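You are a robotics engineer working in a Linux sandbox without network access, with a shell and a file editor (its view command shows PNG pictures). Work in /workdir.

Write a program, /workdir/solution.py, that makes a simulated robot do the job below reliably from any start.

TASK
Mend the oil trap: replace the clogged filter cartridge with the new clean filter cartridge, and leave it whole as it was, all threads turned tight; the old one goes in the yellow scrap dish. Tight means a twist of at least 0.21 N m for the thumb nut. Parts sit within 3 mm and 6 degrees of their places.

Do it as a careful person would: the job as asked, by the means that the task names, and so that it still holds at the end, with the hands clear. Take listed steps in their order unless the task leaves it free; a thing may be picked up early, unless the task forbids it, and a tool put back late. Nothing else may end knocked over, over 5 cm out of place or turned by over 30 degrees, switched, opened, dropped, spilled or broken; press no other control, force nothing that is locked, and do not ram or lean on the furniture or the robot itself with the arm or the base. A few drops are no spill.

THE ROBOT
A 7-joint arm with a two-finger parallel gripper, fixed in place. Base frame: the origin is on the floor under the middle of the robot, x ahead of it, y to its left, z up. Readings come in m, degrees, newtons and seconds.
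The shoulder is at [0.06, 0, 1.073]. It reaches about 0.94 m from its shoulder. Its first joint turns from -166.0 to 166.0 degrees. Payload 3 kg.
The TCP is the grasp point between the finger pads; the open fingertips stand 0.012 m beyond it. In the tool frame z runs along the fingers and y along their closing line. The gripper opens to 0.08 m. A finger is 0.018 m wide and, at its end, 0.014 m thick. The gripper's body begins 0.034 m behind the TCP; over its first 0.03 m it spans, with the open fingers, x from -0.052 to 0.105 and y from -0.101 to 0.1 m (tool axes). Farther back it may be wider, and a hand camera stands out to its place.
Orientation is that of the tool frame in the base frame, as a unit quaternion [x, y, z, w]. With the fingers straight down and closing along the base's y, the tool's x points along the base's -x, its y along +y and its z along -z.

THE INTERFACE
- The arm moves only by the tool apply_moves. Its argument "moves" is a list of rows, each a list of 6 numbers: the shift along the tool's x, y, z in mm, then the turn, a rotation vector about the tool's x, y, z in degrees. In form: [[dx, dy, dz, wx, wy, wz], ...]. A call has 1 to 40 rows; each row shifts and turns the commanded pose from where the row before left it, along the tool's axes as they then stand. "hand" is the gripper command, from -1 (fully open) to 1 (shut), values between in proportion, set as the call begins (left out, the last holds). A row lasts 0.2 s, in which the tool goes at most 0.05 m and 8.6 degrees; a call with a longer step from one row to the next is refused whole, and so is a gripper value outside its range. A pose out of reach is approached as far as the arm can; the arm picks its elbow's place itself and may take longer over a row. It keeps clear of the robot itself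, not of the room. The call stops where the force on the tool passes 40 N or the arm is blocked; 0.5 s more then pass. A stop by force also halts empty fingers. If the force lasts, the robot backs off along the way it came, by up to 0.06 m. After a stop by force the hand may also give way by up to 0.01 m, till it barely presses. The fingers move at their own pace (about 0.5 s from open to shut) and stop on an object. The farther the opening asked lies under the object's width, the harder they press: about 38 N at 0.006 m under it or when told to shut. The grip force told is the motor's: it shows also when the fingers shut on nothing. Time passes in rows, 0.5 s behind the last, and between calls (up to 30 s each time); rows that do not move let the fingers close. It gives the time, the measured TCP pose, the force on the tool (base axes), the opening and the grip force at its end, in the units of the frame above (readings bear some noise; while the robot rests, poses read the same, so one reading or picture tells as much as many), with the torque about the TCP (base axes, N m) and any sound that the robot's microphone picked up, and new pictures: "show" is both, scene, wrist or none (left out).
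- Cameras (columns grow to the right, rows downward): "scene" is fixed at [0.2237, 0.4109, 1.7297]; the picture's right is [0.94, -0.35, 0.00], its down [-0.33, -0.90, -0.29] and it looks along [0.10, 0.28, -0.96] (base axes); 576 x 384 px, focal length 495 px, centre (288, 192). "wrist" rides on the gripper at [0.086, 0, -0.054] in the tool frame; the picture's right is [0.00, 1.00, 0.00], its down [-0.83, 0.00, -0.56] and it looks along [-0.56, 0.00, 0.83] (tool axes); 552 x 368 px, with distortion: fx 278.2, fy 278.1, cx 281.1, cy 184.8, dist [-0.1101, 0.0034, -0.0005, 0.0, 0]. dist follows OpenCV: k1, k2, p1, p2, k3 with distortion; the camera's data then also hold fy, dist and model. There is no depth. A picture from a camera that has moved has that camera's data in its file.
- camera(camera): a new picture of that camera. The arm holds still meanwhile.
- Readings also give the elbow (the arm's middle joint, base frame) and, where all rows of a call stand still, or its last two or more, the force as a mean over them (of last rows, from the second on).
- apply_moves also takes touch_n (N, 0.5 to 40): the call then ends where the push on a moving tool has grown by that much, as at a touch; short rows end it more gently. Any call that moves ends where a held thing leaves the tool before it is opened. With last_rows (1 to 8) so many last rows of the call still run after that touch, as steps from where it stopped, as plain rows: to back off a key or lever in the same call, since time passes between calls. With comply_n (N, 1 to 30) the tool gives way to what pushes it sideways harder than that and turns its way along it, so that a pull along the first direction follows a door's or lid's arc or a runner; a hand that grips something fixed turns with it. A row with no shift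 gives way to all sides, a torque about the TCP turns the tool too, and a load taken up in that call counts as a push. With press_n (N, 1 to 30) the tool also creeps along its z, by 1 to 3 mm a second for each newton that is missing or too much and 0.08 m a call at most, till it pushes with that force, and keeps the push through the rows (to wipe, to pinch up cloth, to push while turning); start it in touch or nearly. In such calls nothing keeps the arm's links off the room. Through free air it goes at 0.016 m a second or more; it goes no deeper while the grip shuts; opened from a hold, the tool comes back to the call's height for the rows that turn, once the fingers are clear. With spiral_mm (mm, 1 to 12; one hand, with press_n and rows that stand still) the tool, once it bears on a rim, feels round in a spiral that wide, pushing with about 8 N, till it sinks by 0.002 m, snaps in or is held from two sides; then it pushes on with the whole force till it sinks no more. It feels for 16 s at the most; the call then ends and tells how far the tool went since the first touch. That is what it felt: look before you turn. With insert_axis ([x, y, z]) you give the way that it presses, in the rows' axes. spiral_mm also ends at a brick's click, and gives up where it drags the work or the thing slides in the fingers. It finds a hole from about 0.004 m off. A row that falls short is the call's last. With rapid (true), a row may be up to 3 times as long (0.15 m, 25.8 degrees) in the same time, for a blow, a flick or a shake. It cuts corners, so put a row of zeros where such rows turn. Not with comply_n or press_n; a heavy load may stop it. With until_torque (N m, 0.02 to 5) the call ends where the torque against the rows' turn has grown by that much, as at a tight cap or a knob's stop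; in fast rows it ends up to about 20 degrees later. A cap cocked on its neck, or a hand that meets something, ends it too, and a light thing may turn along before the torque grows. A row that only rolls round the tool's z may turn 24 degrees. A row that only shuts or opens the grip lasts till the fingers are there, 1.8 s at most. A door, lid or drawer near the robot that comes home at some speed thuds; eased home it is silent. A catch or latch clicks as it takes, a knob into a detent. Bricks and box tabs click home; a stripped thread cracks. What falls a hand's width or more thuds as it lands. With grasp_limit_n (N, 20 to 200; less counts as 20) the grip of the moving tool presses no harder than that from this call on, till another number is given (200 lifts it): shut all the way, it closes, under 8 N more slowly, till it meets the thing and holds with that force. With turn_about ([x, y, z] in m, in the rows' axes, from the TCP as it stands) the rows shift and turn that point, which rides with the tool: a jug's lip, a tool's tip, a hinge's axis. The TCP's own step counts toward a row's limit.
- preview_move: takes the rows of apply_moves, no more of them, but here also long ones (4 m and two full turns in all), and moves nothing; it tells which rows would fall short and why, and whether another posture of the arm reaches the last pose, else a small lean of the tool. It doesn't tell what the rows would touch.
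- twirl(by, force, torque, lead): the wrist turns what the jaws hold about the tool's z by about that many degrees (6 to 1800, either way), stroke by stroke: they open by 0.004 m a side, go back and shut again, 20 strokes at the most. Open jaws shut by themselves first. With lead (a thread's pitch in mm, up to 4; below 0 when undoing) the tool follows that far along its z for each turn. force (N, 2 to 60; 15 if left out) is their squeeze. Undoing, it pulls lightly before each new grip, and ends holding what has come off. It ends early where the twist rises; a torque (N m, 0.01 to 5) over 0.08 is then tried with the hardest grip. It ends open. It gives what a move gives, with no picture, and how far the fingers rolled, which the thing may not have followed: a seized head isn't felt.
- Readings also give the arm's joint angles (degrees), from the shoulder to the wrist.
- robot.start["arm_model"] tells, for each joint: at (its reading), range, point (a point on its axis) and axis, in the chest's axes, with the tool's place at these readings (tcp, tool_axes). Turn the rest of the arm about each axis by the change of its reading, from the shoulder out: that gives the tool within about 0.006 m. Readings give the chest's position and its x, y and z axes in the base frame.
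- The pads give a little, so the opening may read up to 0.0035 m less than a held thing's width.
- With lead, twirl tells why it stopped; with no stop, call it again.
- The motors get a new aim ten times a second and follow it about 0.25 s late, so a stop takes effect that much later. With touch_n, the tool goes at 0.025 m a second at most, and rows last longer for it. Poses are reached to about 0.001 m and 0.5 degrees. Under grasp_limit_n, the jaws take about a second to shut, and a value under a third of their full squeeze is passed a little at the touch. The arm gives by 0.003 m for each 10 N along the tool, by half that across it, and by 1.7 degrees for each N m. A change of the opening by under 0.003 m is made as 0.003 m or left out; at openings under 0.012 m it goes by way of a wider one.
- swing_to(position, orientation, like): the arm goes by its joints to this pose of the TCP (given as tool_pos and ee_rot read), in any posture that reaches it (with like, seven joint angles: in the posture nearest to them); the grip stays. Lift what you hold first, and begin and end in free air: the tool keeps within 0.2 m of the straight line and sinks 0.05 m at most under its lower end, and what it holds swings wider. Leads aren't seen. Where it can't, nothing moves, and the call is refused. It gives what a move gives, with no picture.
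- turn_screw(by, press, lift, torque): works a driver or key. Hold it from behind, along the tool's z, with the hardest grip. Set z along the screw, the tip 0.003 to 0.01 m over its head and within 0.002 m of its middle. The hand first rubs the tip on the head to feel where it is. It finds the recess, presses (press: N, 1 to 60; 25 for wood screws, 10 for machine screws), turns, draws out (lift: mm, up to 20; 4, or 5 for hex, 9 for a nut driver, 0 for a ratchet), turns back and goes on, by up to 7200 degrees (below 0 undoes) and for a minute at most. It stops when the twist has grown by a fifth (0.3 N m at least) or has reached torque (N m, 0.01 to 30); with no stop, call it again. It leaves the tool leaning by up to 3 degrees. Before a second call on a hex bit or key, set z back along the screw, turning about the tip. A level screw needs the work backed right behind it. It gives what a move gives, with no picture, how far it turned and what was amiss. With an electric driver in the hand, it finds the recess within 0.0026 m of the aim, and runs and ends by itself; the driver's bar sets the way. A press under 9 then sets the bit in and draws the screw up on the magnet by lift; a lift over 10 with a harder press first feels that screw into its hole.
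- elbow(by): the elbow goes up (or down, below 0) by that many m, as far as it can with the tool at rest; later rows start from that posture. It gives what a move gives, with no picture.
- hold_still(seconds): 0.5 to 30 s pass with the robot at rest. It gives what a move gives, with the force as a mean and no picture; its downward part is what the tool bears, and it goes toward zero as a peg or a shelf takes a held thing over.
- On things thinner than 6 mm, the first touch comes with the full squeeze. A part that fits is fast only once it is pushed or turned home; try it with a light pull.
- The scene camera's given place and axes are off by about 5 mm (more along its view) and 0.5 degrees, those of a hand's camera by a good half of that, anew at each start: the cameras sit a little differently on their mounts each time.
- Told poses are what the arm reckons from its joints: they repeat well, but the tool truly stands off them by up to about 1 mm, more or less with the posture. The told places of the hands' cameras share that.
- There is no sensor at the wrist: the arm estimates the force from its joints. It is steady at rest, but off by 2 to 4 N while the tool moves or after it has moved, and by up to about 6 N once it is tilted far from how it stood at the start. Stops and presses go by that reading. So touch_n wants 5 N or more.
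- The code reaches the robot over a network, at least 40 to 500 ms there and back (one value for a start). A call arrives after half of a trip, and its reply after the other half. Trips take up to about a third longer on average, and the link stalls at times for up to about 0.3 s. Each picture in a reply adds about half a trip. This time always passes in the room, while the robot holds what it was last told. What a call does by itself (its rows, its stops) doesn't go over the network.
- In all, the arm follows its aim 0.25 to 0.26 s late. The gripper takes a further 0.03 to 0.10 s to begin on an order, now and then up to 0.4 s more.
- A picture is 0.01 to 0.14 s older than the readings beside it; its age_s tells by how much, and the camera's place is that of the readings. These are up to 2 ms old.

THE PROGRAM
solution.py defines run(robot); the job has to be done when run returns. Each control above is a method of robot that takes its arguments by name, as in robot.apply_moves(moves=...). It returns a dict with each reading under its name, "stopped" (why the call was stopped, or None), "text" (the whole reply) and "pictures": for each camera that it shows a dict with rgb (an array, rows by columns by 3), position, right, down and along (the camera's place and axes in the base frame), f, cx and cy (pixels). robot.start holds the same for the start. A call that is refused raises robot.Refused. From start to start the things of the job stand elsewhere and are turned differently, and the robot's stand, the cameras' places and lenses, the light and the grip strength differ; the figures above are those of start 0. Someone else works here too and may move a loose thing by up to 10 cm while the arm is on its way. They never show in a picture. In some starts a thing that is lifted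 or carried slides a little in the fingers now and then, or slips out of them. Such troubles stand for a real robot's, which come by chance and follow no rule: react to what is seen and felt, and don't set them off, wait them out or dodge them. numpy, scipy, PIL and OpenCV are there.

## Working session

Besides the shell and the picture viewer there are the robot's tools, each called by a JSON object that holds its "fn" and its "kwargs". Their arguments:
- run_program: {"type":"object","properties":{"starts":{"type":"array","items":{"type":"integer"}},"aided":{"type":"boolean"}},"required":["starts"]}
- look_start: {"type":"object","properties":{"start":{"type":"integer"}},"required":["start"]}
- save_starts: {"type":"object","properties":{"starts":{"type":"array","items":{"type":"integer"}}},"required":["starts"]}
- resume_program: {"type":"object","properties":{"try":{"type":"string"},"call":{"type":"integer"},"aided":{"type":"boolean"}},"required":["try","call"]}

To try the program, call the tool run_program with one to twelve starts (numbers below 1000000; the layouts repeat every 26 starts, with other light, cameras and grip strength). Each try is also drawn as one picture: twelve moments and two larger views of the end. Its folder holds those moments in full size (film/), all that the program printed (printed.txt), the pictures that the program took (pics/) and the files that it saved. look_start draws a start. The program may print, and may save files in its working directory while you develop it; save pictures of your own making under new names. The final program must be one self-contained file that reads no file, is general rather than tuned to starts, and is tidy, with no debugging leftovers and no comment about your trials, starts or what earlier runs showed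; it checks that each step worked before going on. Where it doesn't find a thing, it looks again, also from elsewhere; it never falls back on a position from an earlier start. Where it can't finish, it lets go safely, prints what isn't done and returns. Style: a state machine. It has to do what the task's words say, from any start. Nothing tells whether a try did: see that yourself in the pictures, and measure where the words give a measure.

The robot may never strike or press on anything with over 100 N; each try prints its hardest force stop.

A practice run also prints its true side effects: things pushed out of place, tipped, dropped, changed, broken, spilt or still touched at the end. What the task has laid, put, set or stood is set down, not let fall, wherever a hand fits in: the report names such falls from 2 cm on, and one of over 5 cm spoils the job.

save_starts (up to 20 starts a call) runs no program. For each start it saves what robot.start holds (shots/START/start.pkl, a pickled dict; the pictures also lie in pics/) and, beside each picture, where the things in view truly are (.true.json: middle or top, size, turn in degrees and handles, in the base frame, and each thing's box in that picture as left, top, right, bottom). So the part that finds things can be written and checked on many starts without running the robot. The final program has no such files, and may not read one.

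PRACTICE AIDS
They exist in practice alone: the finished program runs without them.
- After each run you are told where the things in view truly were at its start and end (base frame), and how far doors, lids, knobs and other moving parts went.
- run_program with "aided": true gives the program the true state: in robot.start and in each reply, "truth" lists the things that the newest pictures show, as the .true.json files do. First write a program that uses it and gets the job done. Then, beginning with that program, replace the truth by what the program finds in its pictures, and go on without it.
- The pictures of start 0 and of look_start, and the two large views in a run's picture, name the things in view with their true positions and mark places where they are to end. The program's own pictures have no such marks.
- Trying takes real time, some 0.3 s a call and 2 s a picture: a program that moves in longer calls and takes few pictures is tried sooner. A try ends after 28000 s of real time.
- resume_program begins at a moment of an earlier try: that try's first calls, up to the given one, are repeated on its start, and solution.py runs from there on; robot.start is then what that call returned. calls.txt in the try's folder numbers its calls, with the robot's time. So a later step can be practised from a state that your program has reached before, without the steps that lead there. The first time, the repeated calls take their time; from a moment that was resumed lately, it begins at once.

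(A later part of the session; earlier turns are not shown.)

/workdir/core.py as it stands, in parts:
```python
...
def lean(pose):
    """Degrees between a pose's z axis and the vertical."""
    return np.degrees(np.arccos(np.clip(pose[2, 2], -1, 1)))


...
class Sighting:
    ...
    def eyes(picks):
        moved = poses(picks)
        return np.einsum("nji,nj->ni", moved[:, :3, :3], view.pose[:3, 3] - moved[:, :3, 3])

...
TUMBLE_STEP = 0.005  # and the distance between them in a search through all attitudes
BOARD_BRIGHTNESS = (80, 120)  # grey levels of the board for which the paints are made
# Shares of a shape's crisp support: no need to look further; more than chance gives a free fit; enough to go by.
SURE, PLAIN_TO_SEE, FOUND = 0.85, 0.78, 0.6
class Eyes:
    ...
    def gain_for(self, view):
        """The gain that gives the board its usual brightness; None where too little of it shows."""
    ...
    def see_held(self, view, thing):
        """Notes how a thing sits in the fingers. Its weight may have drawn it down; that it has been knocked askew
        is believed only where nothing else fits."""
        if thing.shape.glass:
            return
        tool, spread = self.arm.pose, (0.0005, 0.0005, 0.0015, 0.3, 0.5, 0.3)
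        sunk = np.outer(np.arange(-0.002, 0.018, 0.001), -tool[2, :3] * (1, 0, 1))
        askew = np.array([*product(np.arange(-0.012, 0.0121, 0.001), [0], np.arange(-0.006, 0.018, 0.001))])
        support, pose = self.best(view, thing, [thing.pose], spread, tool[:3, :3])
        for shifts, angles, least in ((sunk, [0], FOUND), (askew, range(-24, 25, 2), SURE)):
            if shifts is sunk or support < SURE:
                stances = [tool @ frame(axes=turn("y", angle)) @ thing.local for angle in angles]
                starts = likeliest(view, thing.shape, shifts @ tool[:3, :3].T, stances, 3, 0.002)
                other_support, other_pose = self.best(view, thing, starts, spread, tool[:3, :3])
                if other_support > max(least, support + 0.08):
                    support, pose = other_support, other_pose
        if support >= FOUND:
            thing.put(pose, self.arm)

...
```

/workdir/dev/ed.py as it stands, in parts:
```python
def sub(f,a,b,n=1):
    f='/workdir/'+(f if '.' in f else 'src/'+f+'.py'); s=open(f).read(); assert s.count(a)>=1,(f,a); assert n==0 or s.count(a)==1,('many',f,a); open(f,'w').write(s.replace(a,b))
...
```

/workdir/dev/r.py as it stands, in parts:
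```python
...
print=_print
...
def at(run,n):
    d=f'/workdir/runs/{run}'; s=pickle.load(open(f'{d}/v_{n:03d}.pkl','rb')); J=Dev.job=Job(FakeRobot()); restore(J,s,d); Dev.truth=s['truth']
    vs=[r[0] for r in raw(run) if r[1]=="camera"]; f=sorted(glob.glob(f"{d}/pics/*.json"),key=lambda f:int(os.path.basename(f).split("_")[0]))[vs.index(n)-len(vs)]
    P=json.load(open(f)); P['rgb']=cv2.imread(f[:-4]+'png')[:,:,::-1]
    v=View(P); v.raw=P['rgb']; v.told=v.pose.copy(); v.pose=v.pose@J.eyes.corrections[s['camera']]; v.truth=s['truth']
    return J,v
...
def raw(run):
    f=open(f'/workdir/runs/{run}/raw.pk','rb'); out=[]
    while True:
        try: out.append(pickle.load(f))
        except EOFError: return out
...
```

```bash
cd /workdir && cat src/i_nuts.py; cat > /tmp/t1.py <<'E'
import sys
sys.path.insert(0,"/workdir/dev")
from r import *
for r in raw('102_start595'):
    if r[0] in (377,390): print(r[0],r[1]); print(r[-1]['text'])
E
python3 /tmp/t1.py; W=200 dev/lg 102_start595 340 372 all; ls runs/102_start595/film; sed -n 376,393p runs/102_start595/calls.txt
```

```text
# ------------------------------------------------------------------ the nuts

STROKE_ROLLS = (-75, 165)  # a stroke turns the hand from one of these rolls to the other
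STROKE = STROKE_ROLLS[1] - STROKE_ROLLS[0]
# N m, all above the 0.21 asked for. Where the fingers slip on a tight nut, the next one is tried.
TIGHTENING_TORQUES = (0.3, 0.3, 0.3, 0.27, 0.24, 0.24, 0.225, 0.225)
TORQUE_LIMIT = 0.5  # spares the thread
TWIRL_SQUEEZE = 25  # N, with which the fingers slip over a nut before the trap turns along


def height_of(nut):
    """How far above its seat a nut is on its stud."""
    return (nut.local - nut.seat)[2, 3]


class Threads:
    """Turns the thumb nuts stroke by stroke, and follows their height with the hand's camera."""

    def __init__(self, handling):
        self.handling = handling
        self.arm, self.bench, self.eyes = handling.arm, handling.bench, handling.eyes
        self.seats_gauged = set()
        self.centred = True  # whether the last stroke ran true

    def reach_round(self, nut, roll):
        self.handling.reach_round(nut, lambda: [self.bench.grip(nut, azimuth(nut.middle) + roll, 0)])

    def swing(self, nut, roll):
        """Opens the fingers and turns them round the nut."""
        self.arm.fingers(nut.width + 0.012, then=self.arm.rolling(roll - self.arm.roll))

    def gauge(self, nut, rolls):
        """Measures a nut from both ends of a stroke, and centres the fingers on it."""
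        looks = []
        for roll in rolls:
            self.swing(nut, roll)
            view = self.eyes.view()
            looks.append((view, self.eyes.blockers(view, nut)))
        pose = self.eyes.gauge(looks, nut)
        if pose is None:
            raise Trouble(f"the {nut.name} does not show on its stud")
        shift = (pose - nut.pose)[:3, 3]
        self.bench.trap.put(frame(shift * (1, 1, 0)) @ self.bench.trap.pose)
        nut.local = raised(nut.local, shift[2])
        if nut.name not in self.seats_gauged:
            self.seats_gauged.add(nut.name)
            nut.seat = nut.local
        self.arm.go(self.bench.grip(nut, heading_of(self.arm.aim), 0))

    def stroke(self, nut, degrees, press=0.0):
        """Grips the nut and turns it, anticlockwise from above, along its thread."""
        rise, push = degrees / 360 * THREAD_PITCH, [[0.0, 0.0, 1000 * press, 0.0, 0.0, 0.0]] * bool(press)
        free = self.arm.fingers(0, then=push + self.arm.rolling(degrees, rise) + list(np.negative(push).tolist()))
        if not free or not self.handling.grasps(nut):
            self.handling.release(nut)
            raise Trouble(f"the {nut.name} does not turn")
        nut.local = raised(nut.local, rise)
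        self.centred = length((self.arm.pose - self.arm.aim)[:2, 3]) < 0.002

    def comes_off(self, nut):
        """Grips the nut and pulls lightly; if it follows, it is in the hand."""
        self.arm.fingers(0)
        start, gripping = self.arm.aim, self.arm.pose
        self.arm.send(rows_between(start, raised(start, 0.003), 0.002))
        if (self.arm.pose - gripping)[2, 3] > 0.0022 and self.handling.grasps(nut):
            nut.holder, nut.local, nut.fallen_at = self.arm, inverse(gripping) @ nut.pose, None
            return True
        self.arm.send(rows_between(self.arm.aim, start, 0.002))
        return False

    def undo(self, nut):
        """Turns a nut off its stud and ends with it in the hand."""
        self.reach_round(nut, STROKE_ROLLS[1])
        for count in range(18):
            if count % 3 and self.centred:
                self.swing(nut, STROKE_ROLLS[0])
            else:
                self.gauge(nut, STROKE_ROLLS[::-1])
            if height_of(nut) > THREAD_LENGTH - THREAD_PITCH / 4 and self.comes_off(nut):
                return
            self.stroke(nut, STROKE)
        self.handling.release(nut)
        raise Trouble(f"the {nut.name} does not come off its thread")

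    def run_down(self, nut, height):
        """Turns a nut down its stud to a height above its seat; it is pressed until the thread has taken."""
        self.reach_round(nut, STROKE_ROLLS[0])
        taken = False
        for count in range(24):
            if count % 3 and self.centred and taken:
                self.swing(nut, STROKE_ROLLS[1])
            else:
                self.gauge(nut, STROKE_ROLLS)
                taken = height_of(nut) < THREAD_LENGTH - THREAD_PITCH / 2
            degrees = (height_of(nut) - height) / THREAD_PITCH * 360
            if degrees > 20:
                self.stroke(nut, -min(degrees, STROKE), 0.0 if taken else 0.0015)
            if degrees <= STROKE:
                return self.handling.release(nut)
        self.handling.release(nut)
        raise Trouble(f"the {nut.name} does not go down its thread")

    def twirl(self, nut, torque):
        """Turns a nut on by half a turn at most; tells whether it is down and the wrist has felt the torque."""
        self.reach_round(nut, STROKE_ROLLS[0])
        self.gauge(nut, STROKE_ROLLS)
        reply = self.arm.robot.twirl(by=180, lead=1000 * THREAD_PITCH, torque=torque, force=TWIRL_SQUEEZE)
        self.arm.note(reply)
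        self.handling.withdraw()
        self.swing(nut, np.clip(self.arm.roll, *STROKE_ROLLS))
        return "rose to the torque" in reply["text"] and height_of(nut) < 2 * THREAD_PITCH

    def tighten(self, nut):
        if not any(self.twirl(nut, torque) for torque in TIGHTENING_TORQUES):
            raise Trouble(f"the {nut.name} has not come tight")
        nut.local = nut.seat

    def nip_up(self, nut):
        """The wrist feels the torque only roughly, so a tight nut is turned on until the fingers slip over it."""
        self.twirl(nut, TORQUE_LIMIT)
        nut.local = nut.seat
377 twirl
time_s: 709.1
tool_pos: [0.326, 0.704, 0.8468]
ee_rot: [-0.461, 0.887, -0.001, 0.0]
wrist_force: [0.1, 0.0, 0.2]
mean force: [0.06, -0.12, 0.16]
moment: [0.02, 0.03, -0.04]
width: 0.044
grip_force: 0.1
joint angles: [61.6, 52.9, 11.2, 71.7, -10.8, 56.4, 19.6]
elbow: [0.1889, 0.2719, 1.1989]
chest position: [-0.0001, 0.0002, 1.073]
chest axes: [[1.0, 0.0, 0.0], [0.0, 1.0, 0.0], [0.0, 0.0, 1.0]]
fingers rolled: 180.0
strokes: 2
390 twirl
time_s: 761.1
tool_pos: [0.437, 0.6989, 0.8482]
ee_rot: [0.993, -0.117, -0.003, 0.002]
wrist_force: [-1.5, -0.1, 0.2]
mean force: [-1.46, -0.1, 0.23]
moment: [-0.05, -0.16, 0.09]
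width: 0.0
grip_force: 32.3
joint angles: [51.0, 67.6, 23.0, 46.9, -22.5, 69.1, -97.9]
elbow: [0.2369, 0.2699, 1.1229]
chest position: [-0.0001, 0.0002, 1.073]
chest axes: [[1.0, 0.0, 0.0], [0.0, 1.0, 0.0], [0.0, 0.0, 1.0]]
fingers rolled: 144.0
strokes: 4
stopped: the grip shut on nothing
[340 619] . apply 1 [0. 0. 0. 0. 0. 0.] {'hand': -0.05, gl: 200} -> [326.2 704.7 846.8] F [-0.8, -0.1, -0.9] w 0.0424
[340 619] ===== TIGHTEN
[341 620] . apply 1 [0. 0. 0. 0. 0. 0.] {'hand': -0.05, gl: 200} -> [326.1 704.7 846.7] F [-1.0, -0.1, -0.9] w 0.0424
[342 623] . apply 12 [ -0.2 0.1 -32.7 0.1 0. 70.8] {} -> [327.2 705.2 879. ] F [-0.1, 0.0, -2.0] w 0.0424
[343 623] spot oil trap 1.10 [1.1] err [-0.7 0.2 -0.5] dyaw -0.1
[344 624] . apply 1 [ 1.4 -0. 0. 0. -0.2 -0.2] {} -> [325.1 704.9 879.3] F [-0.2, 0.5, -0.2] w 0.0424
[345 626] . apply 8 [-0.1 0.2 31.7 0. 0.1 0.1] {'touch_n': 11} -> [325.6 704.6 847.8] F [-0.8, -0.6, -0.8] w 0.0424
[346 627] . apply 2 [0. 0. 0. 0. 0. 0.2] {'hand': 0.0, gl: 200} -> [324.6 705.2 847.9] F [-0.9, 0.4, -0.6] w 0.0394
[348 630] . apply 11 [ 0. 0. 0. 0. 0. -239.9] {'hand': 0.0, gl: 200} -> [325.1 704.7 848. ] F [0.4, 0.5, 0.2] w 0.0394
[350 631] . apply 1 [ 0.4 0.3 0.1 0. -0. 0. ] {} -> [325.3 704.7 848. ] F [-0.8, 0.7, -0.7] w 0.0394
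[350 631] gauge first nut height 0.24 err [ 0. 0.1 -0.3] yaw -49.0
[351 646] . twirl 0 {'by': 180, 'lead': 1.25, 'torque': 0.3, 'force': 25} -> [324.8 704.6 847.6] F [-0.7, -1.5, -0.1] w 0.0435 ['fingers rolled: 118.0', 'strokes: 3', 'stopped: the twist at the wrist 
[352 648] . apply 8 [ -0.1 -0.1 -32.5 0. -0. 0. ] {'touch_n': 22} -> [325.2 704.8 879.6] F [-0.4, -0.4, -1.6] w 0.0435
[353 649] . apply 2 [0. 0. 0. 0. 0. 0.] {'hand': 0.0, gl: 200} -> [325.1 704.8 879.6] F [-0.4, -0.4, -1.5] w 0.0405
[354 650] . apply 1 [0. 0. 0. 0. 0. 0.] {'hand': -0.05, gl: 200} -> [325.1 704.8 879.6] F [-0.5, -0.3, -1.6] w 0.0405
[355 655] . apply 22 [-13.7 -73.8 -0.1 0.1 0.3 172.2] {} -> [437.2 698.8 879.8] F [-0.5, 0.0, -0.3] w 0.0405
[356 655] spot oil trap 1.17 [1.17] err [-0.2 0.4 -0.5] dyaw -0.7
[357 656] . apply 1 [-0. 0.9 -0. -0. -0.1 -0.2] {} -> [438.2 699.5 879.7] F [-0.3, 1.0, -0.1] w 0.0405
[358 658] . apply 8 [ 0.2 0.1 32.1 -0. -0.1 0.1] {'touch_n': 11} -> [438. 699.3 847.8] F [-1.3, 0.0, 0.4] w 0.0405
[359 659] . apply 2 [0. 0. 0. 0. 0. 0.3] {'hand': 0.0, gl: 200} -> [437.9 699.4 847.9] F [-0.4, 0.2, 0.2] w 0.0405
[361 662] . apply 12 [ 0. 0. 0. 0. 0. -240.2] {'hand': 0.0, gl: 200} -> [438.4 698.9 847.4] F [0.1, 0.0, 0.6] w 0.0405
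[363 664] . apply 1 [ 0.1 -0.2 -0.1 0. -0. -0. ] {} -> [438.4 699.1 847.8] F [0.2, 0.4, 0.0] w 0.0405
[363 664] gauge second nut height 0.37 err [-0.2 -0.2 -0.1] yaw 52.0
[364 681] . twirl 0 {'by': 180, 'lead': 1.25, 'torque': 0.3, 'force': 25} -> [437.6 699.1 847. ] F [-0.4, 1.2, -0.2] w 0.0435 ['fingers rolled: 139.0', 'strokes: 3', 'stopped: the twist at the wrist r
[365 683] . apply 8 [ 0.1 -0. -33.1 0. 0. 0. ] {'touch_n': 22} -> [437.6 699. 880.7] F [-0.2, 1.7, -0.7] w 0.0435
[366 684] . apply 2 [0. 0. 0. 0. 0. 0.] {'hand': 0.0, gl: 200} -> [437.5 699.1 880.3] F [0.3, -0.1, -0.7] w 0.0405
[367 685] . apply 1 [0. 0. 0. 0. 0. 0.] {'hand': -0.05, gl: 200} -> [437.5 699.1 880.3] F [0.3, -0.3, -0.5] w 0.0405
[368 689] . apply 19 [ 22.9 80.8 0.4 -0.1 -0. 145.9] {} -> [326.1 705.5 880. ] F [-0.5, -0.1, -0.4] w 0.0405
[369 689] spot oil trap 1.11 [1.11] err [-0.3 -0.7 -0.5] dyaw -0.1
[370 690] . apply 1 [ 0.2 -0.9 0. -0.1 -0.1 -0.1] {} -> [325.6 704.3 880.5] F [0.0, 1.0, -0.2] w 0.0405
[371 692] . apply 8 [-0.1 0.1 32.8 -0.1 -0.1 -0.1] {'touch_n': 11} -> [326.2 704.8 847. ] F [-0.3, 0.6, -0.9] w 0.0405
[372 693] . apply 2 [ 0. 0. 0. 0. 0. -0.2] {'hand': 0.0, gl: 200} -> [326.2 704.9 847.3] F [-0.4, 0.4, -0.7] w 0.0405
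00_0s.png
01_28s.png
02_65s.png
03_92s.png
04_119s.png
05_175s.png
06_218s.png
07_322s.png
08_408s.png
09_505s.png
10_693s.png
11_773s.png
376 697.8 s apply_moves
377 709.1 s twirl
378 711.2 s apply_moves
379 712.2 s apply_moves
380 713.4 s apply_moves
381 715.8 s apply_moves
382 715.8 s camera
383 716.7 s apply_moves
384 718.8 s apply_moves
385 719.8 s apply_moves
386 719.8 s camera
387 722.8 s apply_moves
388 722.9 s camera
389 724.1 s apply_moves
390 761.1 s twirl
391 763.2 s apply_moves
392 764.4 s apply_moves
393 767.9 s apply_moves
```

```bash
cd /workdir && grep -h "twirl.*'torque': 0.5" runs/0[89]*/log.txt runs/1*/log.txt | sed 's/.*w \(0\.[0-9]*\) /w /' | sort | uniq -c | sort -rn | head -30
```

```text
     86 w ['fingers rolled: 180.0', 'strokes: 2']
     31 w ['fingers rolled: 180.0', 'strokes: 3']
      9 w ['fingers rolled: 90.0', 'strokes: 2']
      6 w ['fingers rolled: 11.0', 'strokes: 2', 'stopped: the twist at the wrist rose to the torque asked for']
      5 w ['fingers rolled: 1.0', 'strokes: 2', 'stopped: the twist at the wrist rose to the torque asked for']
      4 w ['fingers rolled: 180.0', 'strokes: 4']
      3 w ['fingers rolled: 21.0', 'strokes: 2', 'stopped: the twist at the wrist rose to the torque asked for']
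      2 w ['fingers rolled: 102.0', 'strokes: 3', 'stopped: the twist at the wrist rose to the torque asked for']
      1 w ['fingers rolled: 90.0', 'strokes: 3']
      1 w ['fingers rolled: 86.0', 'strokes: 3', 'stopped: the twist at the wrist rose to the torque asked for']
      1 w ['fingers rolled: 73.0', 'strokes: 2', 'stopped: the twist at the wrist rose to the torque asked for']
      1 w ['fingers rolled: 63.0', 'strokes: 4', 'stopped: the twist at the wrist rose to the torque asked for']
      1 w ['fingers rolled: 62.0', 'strokes: 2', 'stopped: the twist at the wrist rose to the torque asked for']
      1 w ['fingers rolled: 59.0', 'strokes: 2', 'stopped: the twist at the wrist rose to the torque asked for']
      1 w ['fingers rolled: 58.0', 'strokes: 2', 'stopped: the twist at the wrist rose to the torque asked for']
      1 w ['fingers rolled: 45.0', 'strokes: 2', 'stopped: the twist at the wrist rose to the torque asked for']
      1 w ['fingers rolled: 41.0', 'strokes: 2', 'stopped: the twist at the wrist rose to the torque asked for']
      1 w ['fingers rolled: 2.0', 'strokes: 2', 'stopped: the twist at the wrist rose to the torque asked for']
      1 w ['fingers rolled: 153.0', 'strokes: 4', 'stopped: the twist at the wrist rose to the torque asked for']
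      1 w ['fingers rolled: 144.0', 'strokes: 4', 'stopped: the grip shut on nothing']
      1 w ['fingers rolled: 138.0', 'strokes: 4', 'stopped: the twist at the wrist rose to the torque asked for']
      1 w ['fingers rolled: 131.0', 'strokes: 3', 'stopped: the twist at the wrist rose to the torque asked for']
      1 w ['fingers rolled: 125.0', 'strokes: 3', 'stopped: the twist at the wrist rose to the torque asked for']
      1 w ['fingers rolled: 12.0', 'strokes: 2', 'stopped: the twist at the wrist rose to the torque asked for']
      1 w ['fingers rolled: 100.0', 'strokes: 3', 'stopped: the twist at the wrist rose to the torque asked for']
      1 w ['fingers rolled: 10.0', 'strokes: 2', 'stopped: the twist at the wrist rose to the torque asked for']
```

```bash
cd /workdir && cat dev/chain8.py; cat dev/ed.py; tail -3 /tmp/n1.txt; grep -c FAIL /tmp/n1.txt; nproc
```

```text
"planner-level whole job with noisy (mode n) or mixed (mode m) layouts. chain8.py mode seed count [layouts]"
__name__='x'
exec(open('/workdir/dev/chain6.py').read())
mode,seed,count=sys.argv[1],int(sys.argv[2]),int(sys.argv[3]); rng=np.random.default_rng(seed)
class M(Mock):
    def pick(self,thing,grips=None):
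        if self.held is thing: return
        P=thing.pose; Mock.pick(self,thing,grips); self.low=P@inverse(thing.local)
    def draw_in(self,thing):
        b=self.bench; high=self.arm.pose; self.arm.pose=self.low; P=thing.pose
        w=b.low_way(thing,raised(self.low,LOW_LIFT+max(0,BOARD_TOP-underside(thing.shape,thing.pose))))
        self.arm.pose=high
        if w: thing.put(w[0]); self.line+='L(%d,%d,%d)>'%(1e3*radius(w[0][:3,3]),1e3*w[0][2,3],1e3*length((w[0]-P)[:3,3]))
    def set_down(self,thing,goals,target=None):
        Mock.set_down(self,thing,goals,target)
        e=rng.normal(0,0.001,3)*(1,1,0)
        if thing.lying and thing.shape.round: e=e+np.cross(UP,thing.pose[:3,2])*rng.uniform(-0.008,0.008)
        thing.put(frame(e)@thing.pose)
    def carry_trap(self,place):
        trap=self.bench.trap; d=length((place-trap.pose)[:3,3])
        self.pick(trap,lambda:(g for g in self.bench.grips(trap) if in_reach(place@inverse(trap.pose)@g))); trap.put(place@upright(*rng.normal(0,0.001,2),0,rng.normal(0,.5))); self.line+='T%d>'%(1e3*d)
    def slide_board(self,point):
        b=self.bench; p=b.peg.middle
        if b.peg_grip(point) is None: raise Trouble('peg')
        c=b.board.middle; a=np.cross(p-c,point-p)[2]/(length(p-c)**2+0.2**2)
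        Mv=frame(point,turn('z',np.degrees(a)))@frame(-p); self.line+='B>'
        for t in (b.board,b.dish,b.clean,b.clogged,b.trap):
            if t.holder is None: t.put(Mv@t.pose)
    def seat(self,part,entry,rest=0,push=0):
        trap=self.bench.trap; self.fetch(part,lambda:[raised(trap.pose@part.seat,rest)]); part.holder,part.local=trap,part.seat; self.line+='s'
def undo(s,nut):
    s.arm.pose=s.bench.grip(nut,azimuth(nut.middle)-75,0); nut.put(nut.pose,s.arm)
Threads.undo=undo; Threads.tighten=Threads.nip_up=lambda s,n:None
by=firsts('READY_CARTRIDGE'); by[9]='/workdir/runs/100_start581/st_011_READY_CARTRIDGE.pkl'
lays=list(map(int,sys.argv[4:])) or sorted(by)
def build(lay):
    J=ld(by[lay]); b=J.bench; tag=str(lay)
    if mode=='n':
        b.board.put(b.board.pose@upright(*rng.normal(0,0.0035,2),0,rng.normal(0,0.6)))
        for t in (b.dish,b.clean): t.put(frame((*rng.normal(0,0.002,2),0))@t.pose)
    if mode=='m':
        while True:
            o=int(rng.choice(sorted(by))); ob=ld(by[o]).bench; Mv=b.board.pose@inverse(ob.board.pose)
            for n in ('dish','clean','trap'): getattr(b,n).put(frame((*rng.normal(0,0.012,2),0))@Mv@getattr(ob,n).pose@(upright(0,0,0,rng.normal(0,12)) if n=='trap' else np.eye(4)))
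            if o and radius(b.clean.middle)<0.88 and b.stud_reach(b.trap.pose)<0.87 and b.inside(b.board,b.clean.middle)>0 and b.inside(b.board,carry(b.trap.pose,BASE.solids[0].rim(0,.02)[0])).min()>0 and min(gap(t.shape,t.pose,*x) for t in (b.clean,b.trap) for x in b.others(t)+b.fixtures(t)[:1])>0.006: break
        tag+='/%d'%o; Dev.job=J
    J.trap_home,J.peg_home=inverse(b.board.pose)@b.trap.pose,b.peg.middle
    return J,tag
for i in range(count):
    J,tag=build(lays[i%len(lays)]); b=J.bench; H=J.handling; H.__class__=M; H.line=''; t0=time.time(); r='ok'; T0=b.trap.pose; snap=snapshot(J)
    info='c%d s%d d%d'%(1e3*radius(b.clean.middle),1e3*b.stud_reach(T0),1e3*radius(b.dish.middle))
    try:
        while J.state is not State.INSPECT: J.state=getattr(J,J.state.name.lower())()
        if not close_by(b.trap.pose,T0,0.04,25): r='FAIL trap not back'
    except Trouble as e: r='FAIL %s %s'%(J.state.name,e)
    if r!='ok': pickle.dump((lays[i%len(lays)],snap),open(f'/tmp/fail_{mode}_{seed}_{i}.pkl','wb'))
    print(i,tag,info,H.line,r,'%.0fs'%(time.time()-t0),flush=True)
def sub(f,a,b,n=1):
    f='/workdir/'+(f if '.' in f else 'src/'+f+'.py'); s=open(f).read(); assert s.count(a)>=1,(f,a); assert n==0 or s.count(a)==1,('many',f,a); open(f,'w').write(s.replace(a,b))
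def between(f,a,b,new):
    "replace from the start of a up to (not including) b; b=None: to the end"
    f='/workdir/'+(f if '.' in f else 'src/'+f+'.py'); s=open(f).read(); assert s.count(a)==1,(f,a,s.count(a)); i=s.index(a); j=len(s) if b is None else s.index(b,i+1); open(f,'w').write(s[:i]+new+s[j:])
85 7 c837 s751 d776 L(777,728,117)>0>0>0>0>0>sssss ok 16s
86 8 c643 s746 d748 0>0>0>0>0>sssss ok 13s
87 9 c755 s813 d680 T39>0>0>0>0>0>sssssT39> ok 14s
0
2
```

```bash
cd /workdir && cat src/c_view.py src/d_find.py | head -420
```

```text
# -------------------------------------------------------------------- seeing

EDGE_CONTRAST = 6.0  # grey levels across 2 px at which an edge counts half


def grain_of(rgb):
    """The direction of the edges at each pixel, as a doubled angle of length up to 1."""
    dx, dy = (cv2.Sobel(rgb, cv2.CV_32F, *order, scale=0.25) for order in ((1, 0), (0, 1)))
    xx, yy, xy = (dx * dx).sum(2), (dy * dy).sum(2), (dx * dy).sum(2)
    return cv2.GaussianBlur(np.dstack([xx - yy, 2 * xy]) / (xx + yy + 2 * EDGE_CONTRAST ** 2)[..., None], (0, 0), 1.2)


class View:
    """A picture with its camera's place and lens."""

    def __init__(self, picture):
        self.rgb = cv2.GaussianBlur(picture["rgb"].astype(np.float32), (0, 0), 0.7)
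        self.grain = grain_of(self.rgb)
        axes = Rotation.from_matrix(np.column_stack([picture[key] for key in ("right", "down", "along")]))
        self.pose = frame(picture["position"], axes.as_matrix())
        self.focal = np.array([picture["f"], picture.get("fy", picture["f"])])
        self.centre = np.array([picture["cx"], picture["cy"]])
        self.dist = np.array(picture.get("dist", np.zeros(5)))
        self.gain = 1.0  # makes up for a picture that is too dark or too bright

    def shrunk(self, scale):
        """The same view with fewer pixels."""
        if scale > 0.95:
            return self
        small = copy(self)
        small.rgb = cv2.resize(self.rgb, None, fx=scale, fy=scale, interpolation=cv2.INTER_AREA)
        small.focal, small.centre = self.focal * scale, (self.centre + 0.5) * scale - 0.5
        small.grain = grain_of(small.rgb)
        return small

    def pixels(self, points):
        """Where points given in the camera's own frame show; far outside if they cannot."""
        depth = np.maximum(points[..., 2], 1e-4)
        x, y = points[..., 0] / depth, points[..., 1] / depth
        k1, k2, p1, p2, k3 = self.dist
        r2 = x * x + y * y
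        gain = np.where(r2 < 2.4, 1 + r2 * (k1 + r2 * (k2 + r2 * k3)), 9.0)
        bent = (x * gain + 2 * p1 * x * y + p2 * (r2 + 2 * x * x), y * gain + p1 * (r2 + 2 * y * y) + 2 * p2 * x * y)
        return np.stack(bent, -1) * self.focal + self.centre

    def project(self, points):
        return self.pixels(carry(inverse(self.pose), points))

    def covers(self, pixels, margin=2):
        rows, columns = self.rgb.shape[:2]
        return ((pixels >= margin) & (pixels <= (columns - 1 - margin, rows - 1 - margin))).all(-1)

    def sample(self, pixels, image=None):
        """The picture (or an image like it) at a table of pixels; 0 outside."""
        where = np.clip(pixels, -9, 9999).astype(np.float32)
        return cv2.remap(self.rgb if image is None else image, where, None, cv2.INTER_LINEAR)

    def painted(self, paint):
        """How well each pixel's colour goes with a paint, from 0 to 1."""
        return paint(*tones(self.rgb * self.gain)).astype(np.float32)

    def coloured(self, shape, pose):
        """How far the picture has a shape's colour where it would show at a pose, from 0 to 1."""
        colours = self.sample(self.project(carry(pose, shape.spots))[None])
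        return ramp(shape.paint(*tones(colours * self.gain)).mean(), 0.15, 0.55)

    @cached_property
    def mat(self):
        return self.painted(mint)

    def likeness(self, points, ways):
        """How well the picture shows each row of a table of edge pieces (in the camera's frame), up to 1."""
        pixels = self.pixels(points)
        dx, dy = np.moveaxis(self.pixels(points + 1e-4 * ways) - pixels, -1, 0)
        grain, size = self.sample(pixels, self.grain), np.hypot(dx, dy) + 1e-9
        shown = np.maximum((size * self.covers(pixels, 0)).sum(1), 0.6 * np.median(size, 1) * size.shape[1])
        return ((grain[..., 0] * (dy * dy - dx * dx) - grain[..., 1] * 2 * dx * dy) / size).sum(1) / shown

    def stands_out(self, shape, seen):
        """For poses in the camera's frame: how far the shape's colour differs from the ground round it as it should.
        Glass tints the board greener and the mat bluer."""
        colours = self.sample(self.pixels(carry_all(seen, shape.spots)))
        inner = np.median(colours, 1)[:, None]
        circle = ring(1.1 * np.hypot(shape.span, shape.middle[2]), 0, 0.012)[0]
        outer = self.sample(self.pixels(carry_all(seen, shape.middle[None]) + circle))
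        if shape.glass:
            (_, blue, green), (_, ground_blue, ground_green) = tones(inner), tones(outer)
            greener = ramp(green - ground_green, 0.008, 0.022) * ramp(green - ground_green, 0.12, 0.08)
            bluer = ramp(blue - ground_blue, 0.1, 0.2) * ramp(np.minimum(green, ground_green), 0.08, 0.12)
            tinted = shape.paint(*tones(colours * self.gain))
            return ramp(np.maximum(greener, bluer).mean(1), 0.1, 0.55) * ramp(tinted.mean(1), 0.25, 0.55)
        ratio = np.log((outer + 6) / (inner + 6))
        shade = ratio.mean(-1, keepdims=True)
        return ramp(length(ratio - shade) + 0.25 * np.abs(shade[..., 0]), 0.06, 0.12).mean(1) ** 2


class Sighting:
    """One thing in one picture; placed(x) is its pose in the camera's frame for the unknowns x."""

    def __init__(self, view, shape, placed, blockers=()):
        self.view, self.shape, self.placed, self.blockers = view, shape, placed, blockers

    def outline(self, x):
        """The edge points in plain view, with their pixels and the normals there."""
        pose = self.placed(x)
        points, ways = self.shape.edges(inverse(pose)[:3, 3])
        pixels = self.view.pixels(carry(pose, points))
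        along = self.view.pixels(carry(pose, points + 1e-4 * ways)) - pixels
        keep = self.view.covers(pixels, 4)
        for shape, place in self.blockers:
            into = inverse(place)
            keep &= ~shape.hides(carry(into @ pose, points), into[:3, 3], 0.0008)
        normals = along[:, ::-1] * (1, -1) / (length(along)[:, None] + 1e-9)
        self.share = keep.mean()
        return points[keep], ways[keep], pixels[keep], normals[keep]

    def contrast(self, pixels, normals, offsets):
        """How fast the colour changes across the outline, at these offsets (px) from it."""
        across = np.r_[offsets[0] - 1, offsets[0] - 0.5, offsets, offsets[-1] + 0.5, offsets[-1] + 1]
        line = pixels[:, None] + across[:, None] * normals[:, None]
        sideways = (normals[:, ::-1] * (1, -1))[:, None]
        colours = sum(self.view.sample(line + shift * sideways) for shift in (-1.5, 0, 1.5)) / 3
        return length(colours[:, 4:] - colours[:, :-4])

    def measure(self, x, reach):
        """Pairs the outline with the likeliest picture edge within reach (px)."""
        self.points, self.ways, pixels, self.normals = self.outline(x)
        self.found, self.trust = pixels, np.zeros(len(pixels))
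        if not len(pixels):
            return
        offsets = np.arange(-reach - 0.5, reach + 0.6, 0.5)
        change = self.contrast(pixels, self.normals, offsets)
        before, here, after = change[:, :-2], change[:, 1:-1], change[:, 2:]
        merit = (here >= before) * (here > after) * here ** 2 / (here ** 2 + EDGE_CONTRAST ** 2)
        best = np.arange(len(pixels)), np.argmax(merit * np.exp(-(offsets[1:-1] / reach) ** 2), 1)
        bend = np.minimum(before[best] - 2 * here[best] + after[best], -1e-6)
        offset = offsets[1:-1][best[1]] + np.clip(0.25 * (before[best] - after[best]) / bend, -0.25, 0.25)
        self.found, self.trust = pixels + offset[:, None] * self.normals, merit[best]

    def misfit(self, x):
        return ((self.view.pixels(carry(self.placed(x), self.points)) - self.found) * self.normals).sum(1)

    def support(self, x):
        """How well the picture bears out the visible outline, up to 1."""
        if self.share < 0.25:
            return 0.0
        pose = self.placed(x)
        return float(self.view.likeness(carry(pose, self.points)[None], self.ways[None] @ pose[:3, :3].T)[0])


def fit(sightings, spread, reaches=(6, 4, 2, 2), start=None):
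    """The unknowns that lay the outlines on the picture edges; spread is how far each may be from 0."""
    spread = np.array(spread, float)
    x = np.zeros(len(spread)) if start is None else np.array(start, float)

    def misfits(at):
        return np.concatenate([sighting.misfit(at) for sighting in sightings])

    for reach in reaches:
        for sighting in sightings:
            sighting.measure(x, reach)
        trust = np.concatenate([sighting.trust for sighting in sightings])
        misfit = misfits(x)
        slopes = np.column_stack([(misfits(x + step) - misfit) * 100 for step in np.diag(spread / 100)])
        change = np.zeros(len(x))
        for _ in range(8):
            weight = trust / (1 + ((misfit + slopes @ change) / (0.4 * reach)) ** 2) ** 2
            change = -np.linalg.solve(slopes.T @ (slopes * weight[:, None]) + np.eye(len(x)),
                                      slopes.T @ (weight * misfit) + x / spread)
        x = x + change * spread
    return x


def spun(poses, degrees):
    """The poses, each turned about its own z by its angle."""
    turns = np.tile(np.eye(4), (len(poses), 1, 1))
    turns[:, :3, :3] = Rotation.from_rotvec(np.outer(degrees, UP), degrees=True).as_matrix()
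    return poses @ turns


def grid(centre, reach, step):
    """Points on a level disc."""
    line = step * np.arange(-(reach // step), reach // step + 1)
    shifts = np.stack(np.meshgrid(line, line, 0), -1).reshape(-1, 3)
    return centre + shifts[length(shifts) <= reach]


def posed(points, attitudes):
    """Poses at each of the points, turned like each of the attitudes."""
    poses = np.tile(attitudes, (len(points), 1, 1, 1))
    poses[:, :, :3, 3] = points[:, None]
    return poses.reshape(-1, 4, 4)


def yawed(angles, axes=np.eye(3)):
    """Poses at the origin: the axes, turned about the vertical by each of the angles."""
    return np.array([frame(axes=turn("z", angle) @ axes) for angle in angles])


def in_batches(rate, items):
    """Rates many items a batch at a time, to spare memory."""
    return np.concatenate([rate(some) for some in np.array_split(items, len(items) // 2000 + 1)])


def likeliest(view, shape, shifts, stances, count=5, spacing=0.005, outlined=True):
    """Weighs each of the stances, moved by each of the shifts. Gives the poses at which the picture looks most like
    the shape, no two of them close together."""
    stances, painted = np.array(stances), view.painted(shape.paint)

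    def poses(picks):
        moved = stances[picks % len(stances)]
        moved[:, :3, 3] += shifts[picks // len(stances)]
        return moved

    def eyes(picks):
        moved = poses(picks)
        return np.einsum("nji,nj->ni", moved[:, :3, :3], view.pose[:3, 3] - moved[:, :3, 3])

    def as_seen(picks):
        seen = inverse(view.pose) @ poses(picks)
        return spun(seen, bearing(eyes(picks).T)) if shape.round else seen

    def shown(picks):
        return view.covers(view.project(carry_all(poses(picks), shape.middle[None])[:, 0]), 0)

    def by_colour(picks):
        seen = as_seen(picks)
        pixels = view.pixels(carry_all(seen, shape.spots))
        share = view.sample(pixels, painted).sum(1) / np.maximum(view.covers(pixels, 0).sum(1), 0.8 * len(shape.spots))
        return share * view.stands_out(shape, seen) if shape.glass else share

    def by_outline(picks):
        seen = as_seen(picks)
        return view.likeness(carry_all(seen, points), carry_all(seen, ways) - seen[:, None, :3, 3])

    kept = np.flatnonzero(in_batches(shown, np.arange(len(shifts) * len(stances))))
    if not len(kept):
        return []
    score = in_batches(by_colour, kept)
    if outlined:
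        sights = in_batches(eyes, kept)
        eye = np.median(sights, 0)
        if shape.round:
            eye = np.array([np.median(length(sights[:, :2])), 0, eye[2]])
        points, ways = (part[::max(1, len(part) // 70)] for part in shape.edges(eye))
        best = np.argsort(-score)[:max(1, np.sum(score > 0.6 * score.max()))]
        kept, score = kept[best], score[best] * in_batches(by_outline, kept[best])
    found, feet = [], in_batches(lambda picks: poses(picks)[:, :3, 3].copy(), kept)
    while len(found) < count and score.max() > 0:
        found.extend(poses(kept[[score.argmax()]]))
        score[length(feet - found[-1][:3, 3]) < spacing] = 0
    return found


def tumbles(shape):
    """Attitudes in which a shape leans every way."""
    if shape.round:
        return np.vstack([yawed(360 * shares(1 + 360 * np.sin(np.radians(tilt)), 15), tilted(tilt))
                          for tilt in range(0, 181 if shape is NUT else 91, 15)])
    return np.vstack([yawed(360 * shares(360 * np.cos(np.radians(slope)), 7), turn("xy", (roll, slope)))
                      for slope in range(4, 70, 8) for roll in (-45, 0, 45, 90)])


def likeliest_tumbled(views, shape, middles, count=16):
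    """Weighs all attitudes at those of the middles that have the shape's colour. Gives the poses at which all the
    pictures look most like the shape."""
    core = copy(shape)
    core.spots = shape.middle + 0.004 * np.vstack([np.eye(3), -np.eye(3)])
    painted = [view.painted(shape.paint) for view in views]

    def by_colour(poses, spots):
        return np.mean([view.sample(view.project(carry_all(poses, spots)), paint).mean(1)
                        for view, paint in zip(views, painted)], 0)

    def as_blob(poses):
        return by_colour(poses, core.spots) * np.mean([view.stands_out(core, inverse(view.pose) @ poses)
                                                       for view in views], 0)

    def by_outline(poses, view):
        seen = inverse(view.pose) @ poses
        points, ways = (part[::max(1, len(part) // 50)] for part in shape.edges(inverse(seen[0])[:3, 3]))
        return view.likeness(carry_all(seen, points), carry_all(seen, ways) - seen[:, None, :3, 3])

    middles = middles[np.argsort(-in_batches(as_blob, posed(middles - shape.middle, yawed([0]))))[:1000]]
    rated = []
    for attitude in tumbles(shape):
        poses = posed(middles, [attitude]) @ frame(-shape.middle)
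        colour = by_colour(poses, shape.spots)
        best = np.argsort(-colour, kind="stable")[:500 if shape.round else 40]
        score = colour[best] * np.mean([by_outline(poses[best], view) for view in views], 0)
        rated.append((score.max(), poses[best[score.argmax()]]))
    return [pose for _, pose in sorted(rated, key=lambda pair: -pair[0])[:count]]


def settle_in(looks, shape, pose):
    """Support and pose of a shape's best fit near a pose, in several views with their blockers; it may turn any way."""
    pivot = pose @ frame(shape.middle)

    def placed(view):
        return lambda x: inverse(view.pose) @ pivot @ nudge(x) @ frame(-shape.middle)

    sightings = [Sighting(view, shape, placed(view), [(other, inverse(view.pose) @ place) for other, place in blockers])
                 for view, blockers in looks]
    x = fit(sightings, [0.005] * 3 + [15, 15, 1e-7 if shape.round else 15], (6, 5, 4, 3, 2, 2))
    pose = pivot @ nudge(x) @ frame(-shape.middle)
    supports = sorted(sighting.support(x) * sighting.view.coloured(shape, pose) for sighting in sightings)
    return np.mean(supports[-2:]), pose


def settle(view, shape, pose, spread, axes=np.eye(3), blockers=(), reaches=(5, 3, 2)):
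    """Support and pose of a shape's best fit near a pose; it may shift along and turn about the axes by spread."""
    pivot = frame(carry(pose, shape.middle), axes)
    into, rest = inverse(view.pose), inverse(pivot) @ pose
    sighting = Sighting(view, shape, lambda x: into @ pivot @ nudge(x) @ rest,
                        [(other, into @ place) for other, place in blockers])
    x = fit([sighting], np.maximum(spread, 1e-7), reaches)
    return sighting.support(x), pivot @ nudge(x) @ rest
```

```bash
cd /workdir && cat > /tmp/e1.py <<'E'
import sys; sys.path.insert(0,'dev')
from ed import *
sub('g_eyes','''        for shifts, angles, least in ((sunk, [0], FOUND), (askew, range(-24, 25, 2), SURE)):
            if shifts is sunk or support < SURE:
''','''        searches = [(sunk, [0], FOUND, np.inf)] + [
            (askew, range(swing - 24, swing + 25, 2), SURE, FOUND if swing else SURE) for swing in HELD_SWINGS]
        for shifts, angles, least, enough in searches:
            if support < enough:
''')
sub('g_eyes','''BOARD_BRIGHTNESS =''','''HELD_SWINGS = (0, 40, -40, 80, -80)  # degrees by which a held thing may have swung, give or take 24
BOARD_BRIGHTNESS =''')
E
python3 /tmp/e1.py; grep -n "see_held" -A12 dev/hooks.py | head -60; cat > /tmp/t1.py <<'E'
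import sys
sys.path.insert(0,"/workdir/dev")
from r import *
for n in (26,29,32,35,38,41,45,48,51,54,57,63):
    J,v=at('102_start594',n); v.gain=J.eyes.gain_for(v) or J.eyes.gains['wrist']
    t=J.bench.clean; t0=time.time(); J.eyes.see_held(v,t)
    print(n,round(lean(t.pose),1),round(time.time()-t0,1))
E
python3 /tmp/t1.py; cat log.txt 2>/dev/null | tail -12
```

```text
96:    hook(Eyes, 'see_held', lambda s, r, view, thing: f'{thing.name} {r} {supports()} {resid(thing)}')
97-    hook(Eyes, 'see_seated', lambda s, r, view, thing, *a: f'{thing.name} {r} {supports()} {resid(thing)}')
98-    hook(Eyes, 'calibrate', lambda s, r, looks: f'{r} {np.array(row_between(np.eye(4), s.corrections["wrist"])).round(2).tolist()} {resid(s.bench.trap)}')
99-    hook(Threads, 'gauge', lambda s, r, nut, *a: f'{nut.name} height {height_of(nut) * 1e3:.2f} {resid(nut)}')
100-    hook(Handling, 'clasp', lambda s, r, thing: f'{thing.name} w {s.arm.width} {resid(thing)}')
101-    hook(Handling, 'lower', lambda s, r, thing, *a: f'{thing.name} above {r * 1e3:.1f} {resid(thing)}')
102-    hook(Handling, 'let_go', lambda s, r, thing, *a: f'{thing.name} {resid(thing)}')
103-    hook(Handling, 'seek', lambda s, r, thing, *a: f'{thing.name} {resid(thing)}')
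104-def run(robot):
105-    install(); Dev.truth = robot.start.get('truth', []); t0 = time.time()
106-    job = Dev.job = Job(Proxy(robot)); mats = 0
107-    if RESUME and robot.start['time_s'] > 0:
108-        s = pickle.load(open(RESUME, 'rb')); restore(job, s, os.path.dirname(RESUME)); Dev.n = s['n']
26 60.6 1.7
29 64.4 1.6
32 64.2 1.6
35 64.4 1.5
38 62.3 1.5
41 82.4 2.3
45 64.2 1.5
48 102.2 2.2
51 102.0 2.2
54 81.9 2.3
57 101.9 2.3
63 102.1 2.3
```

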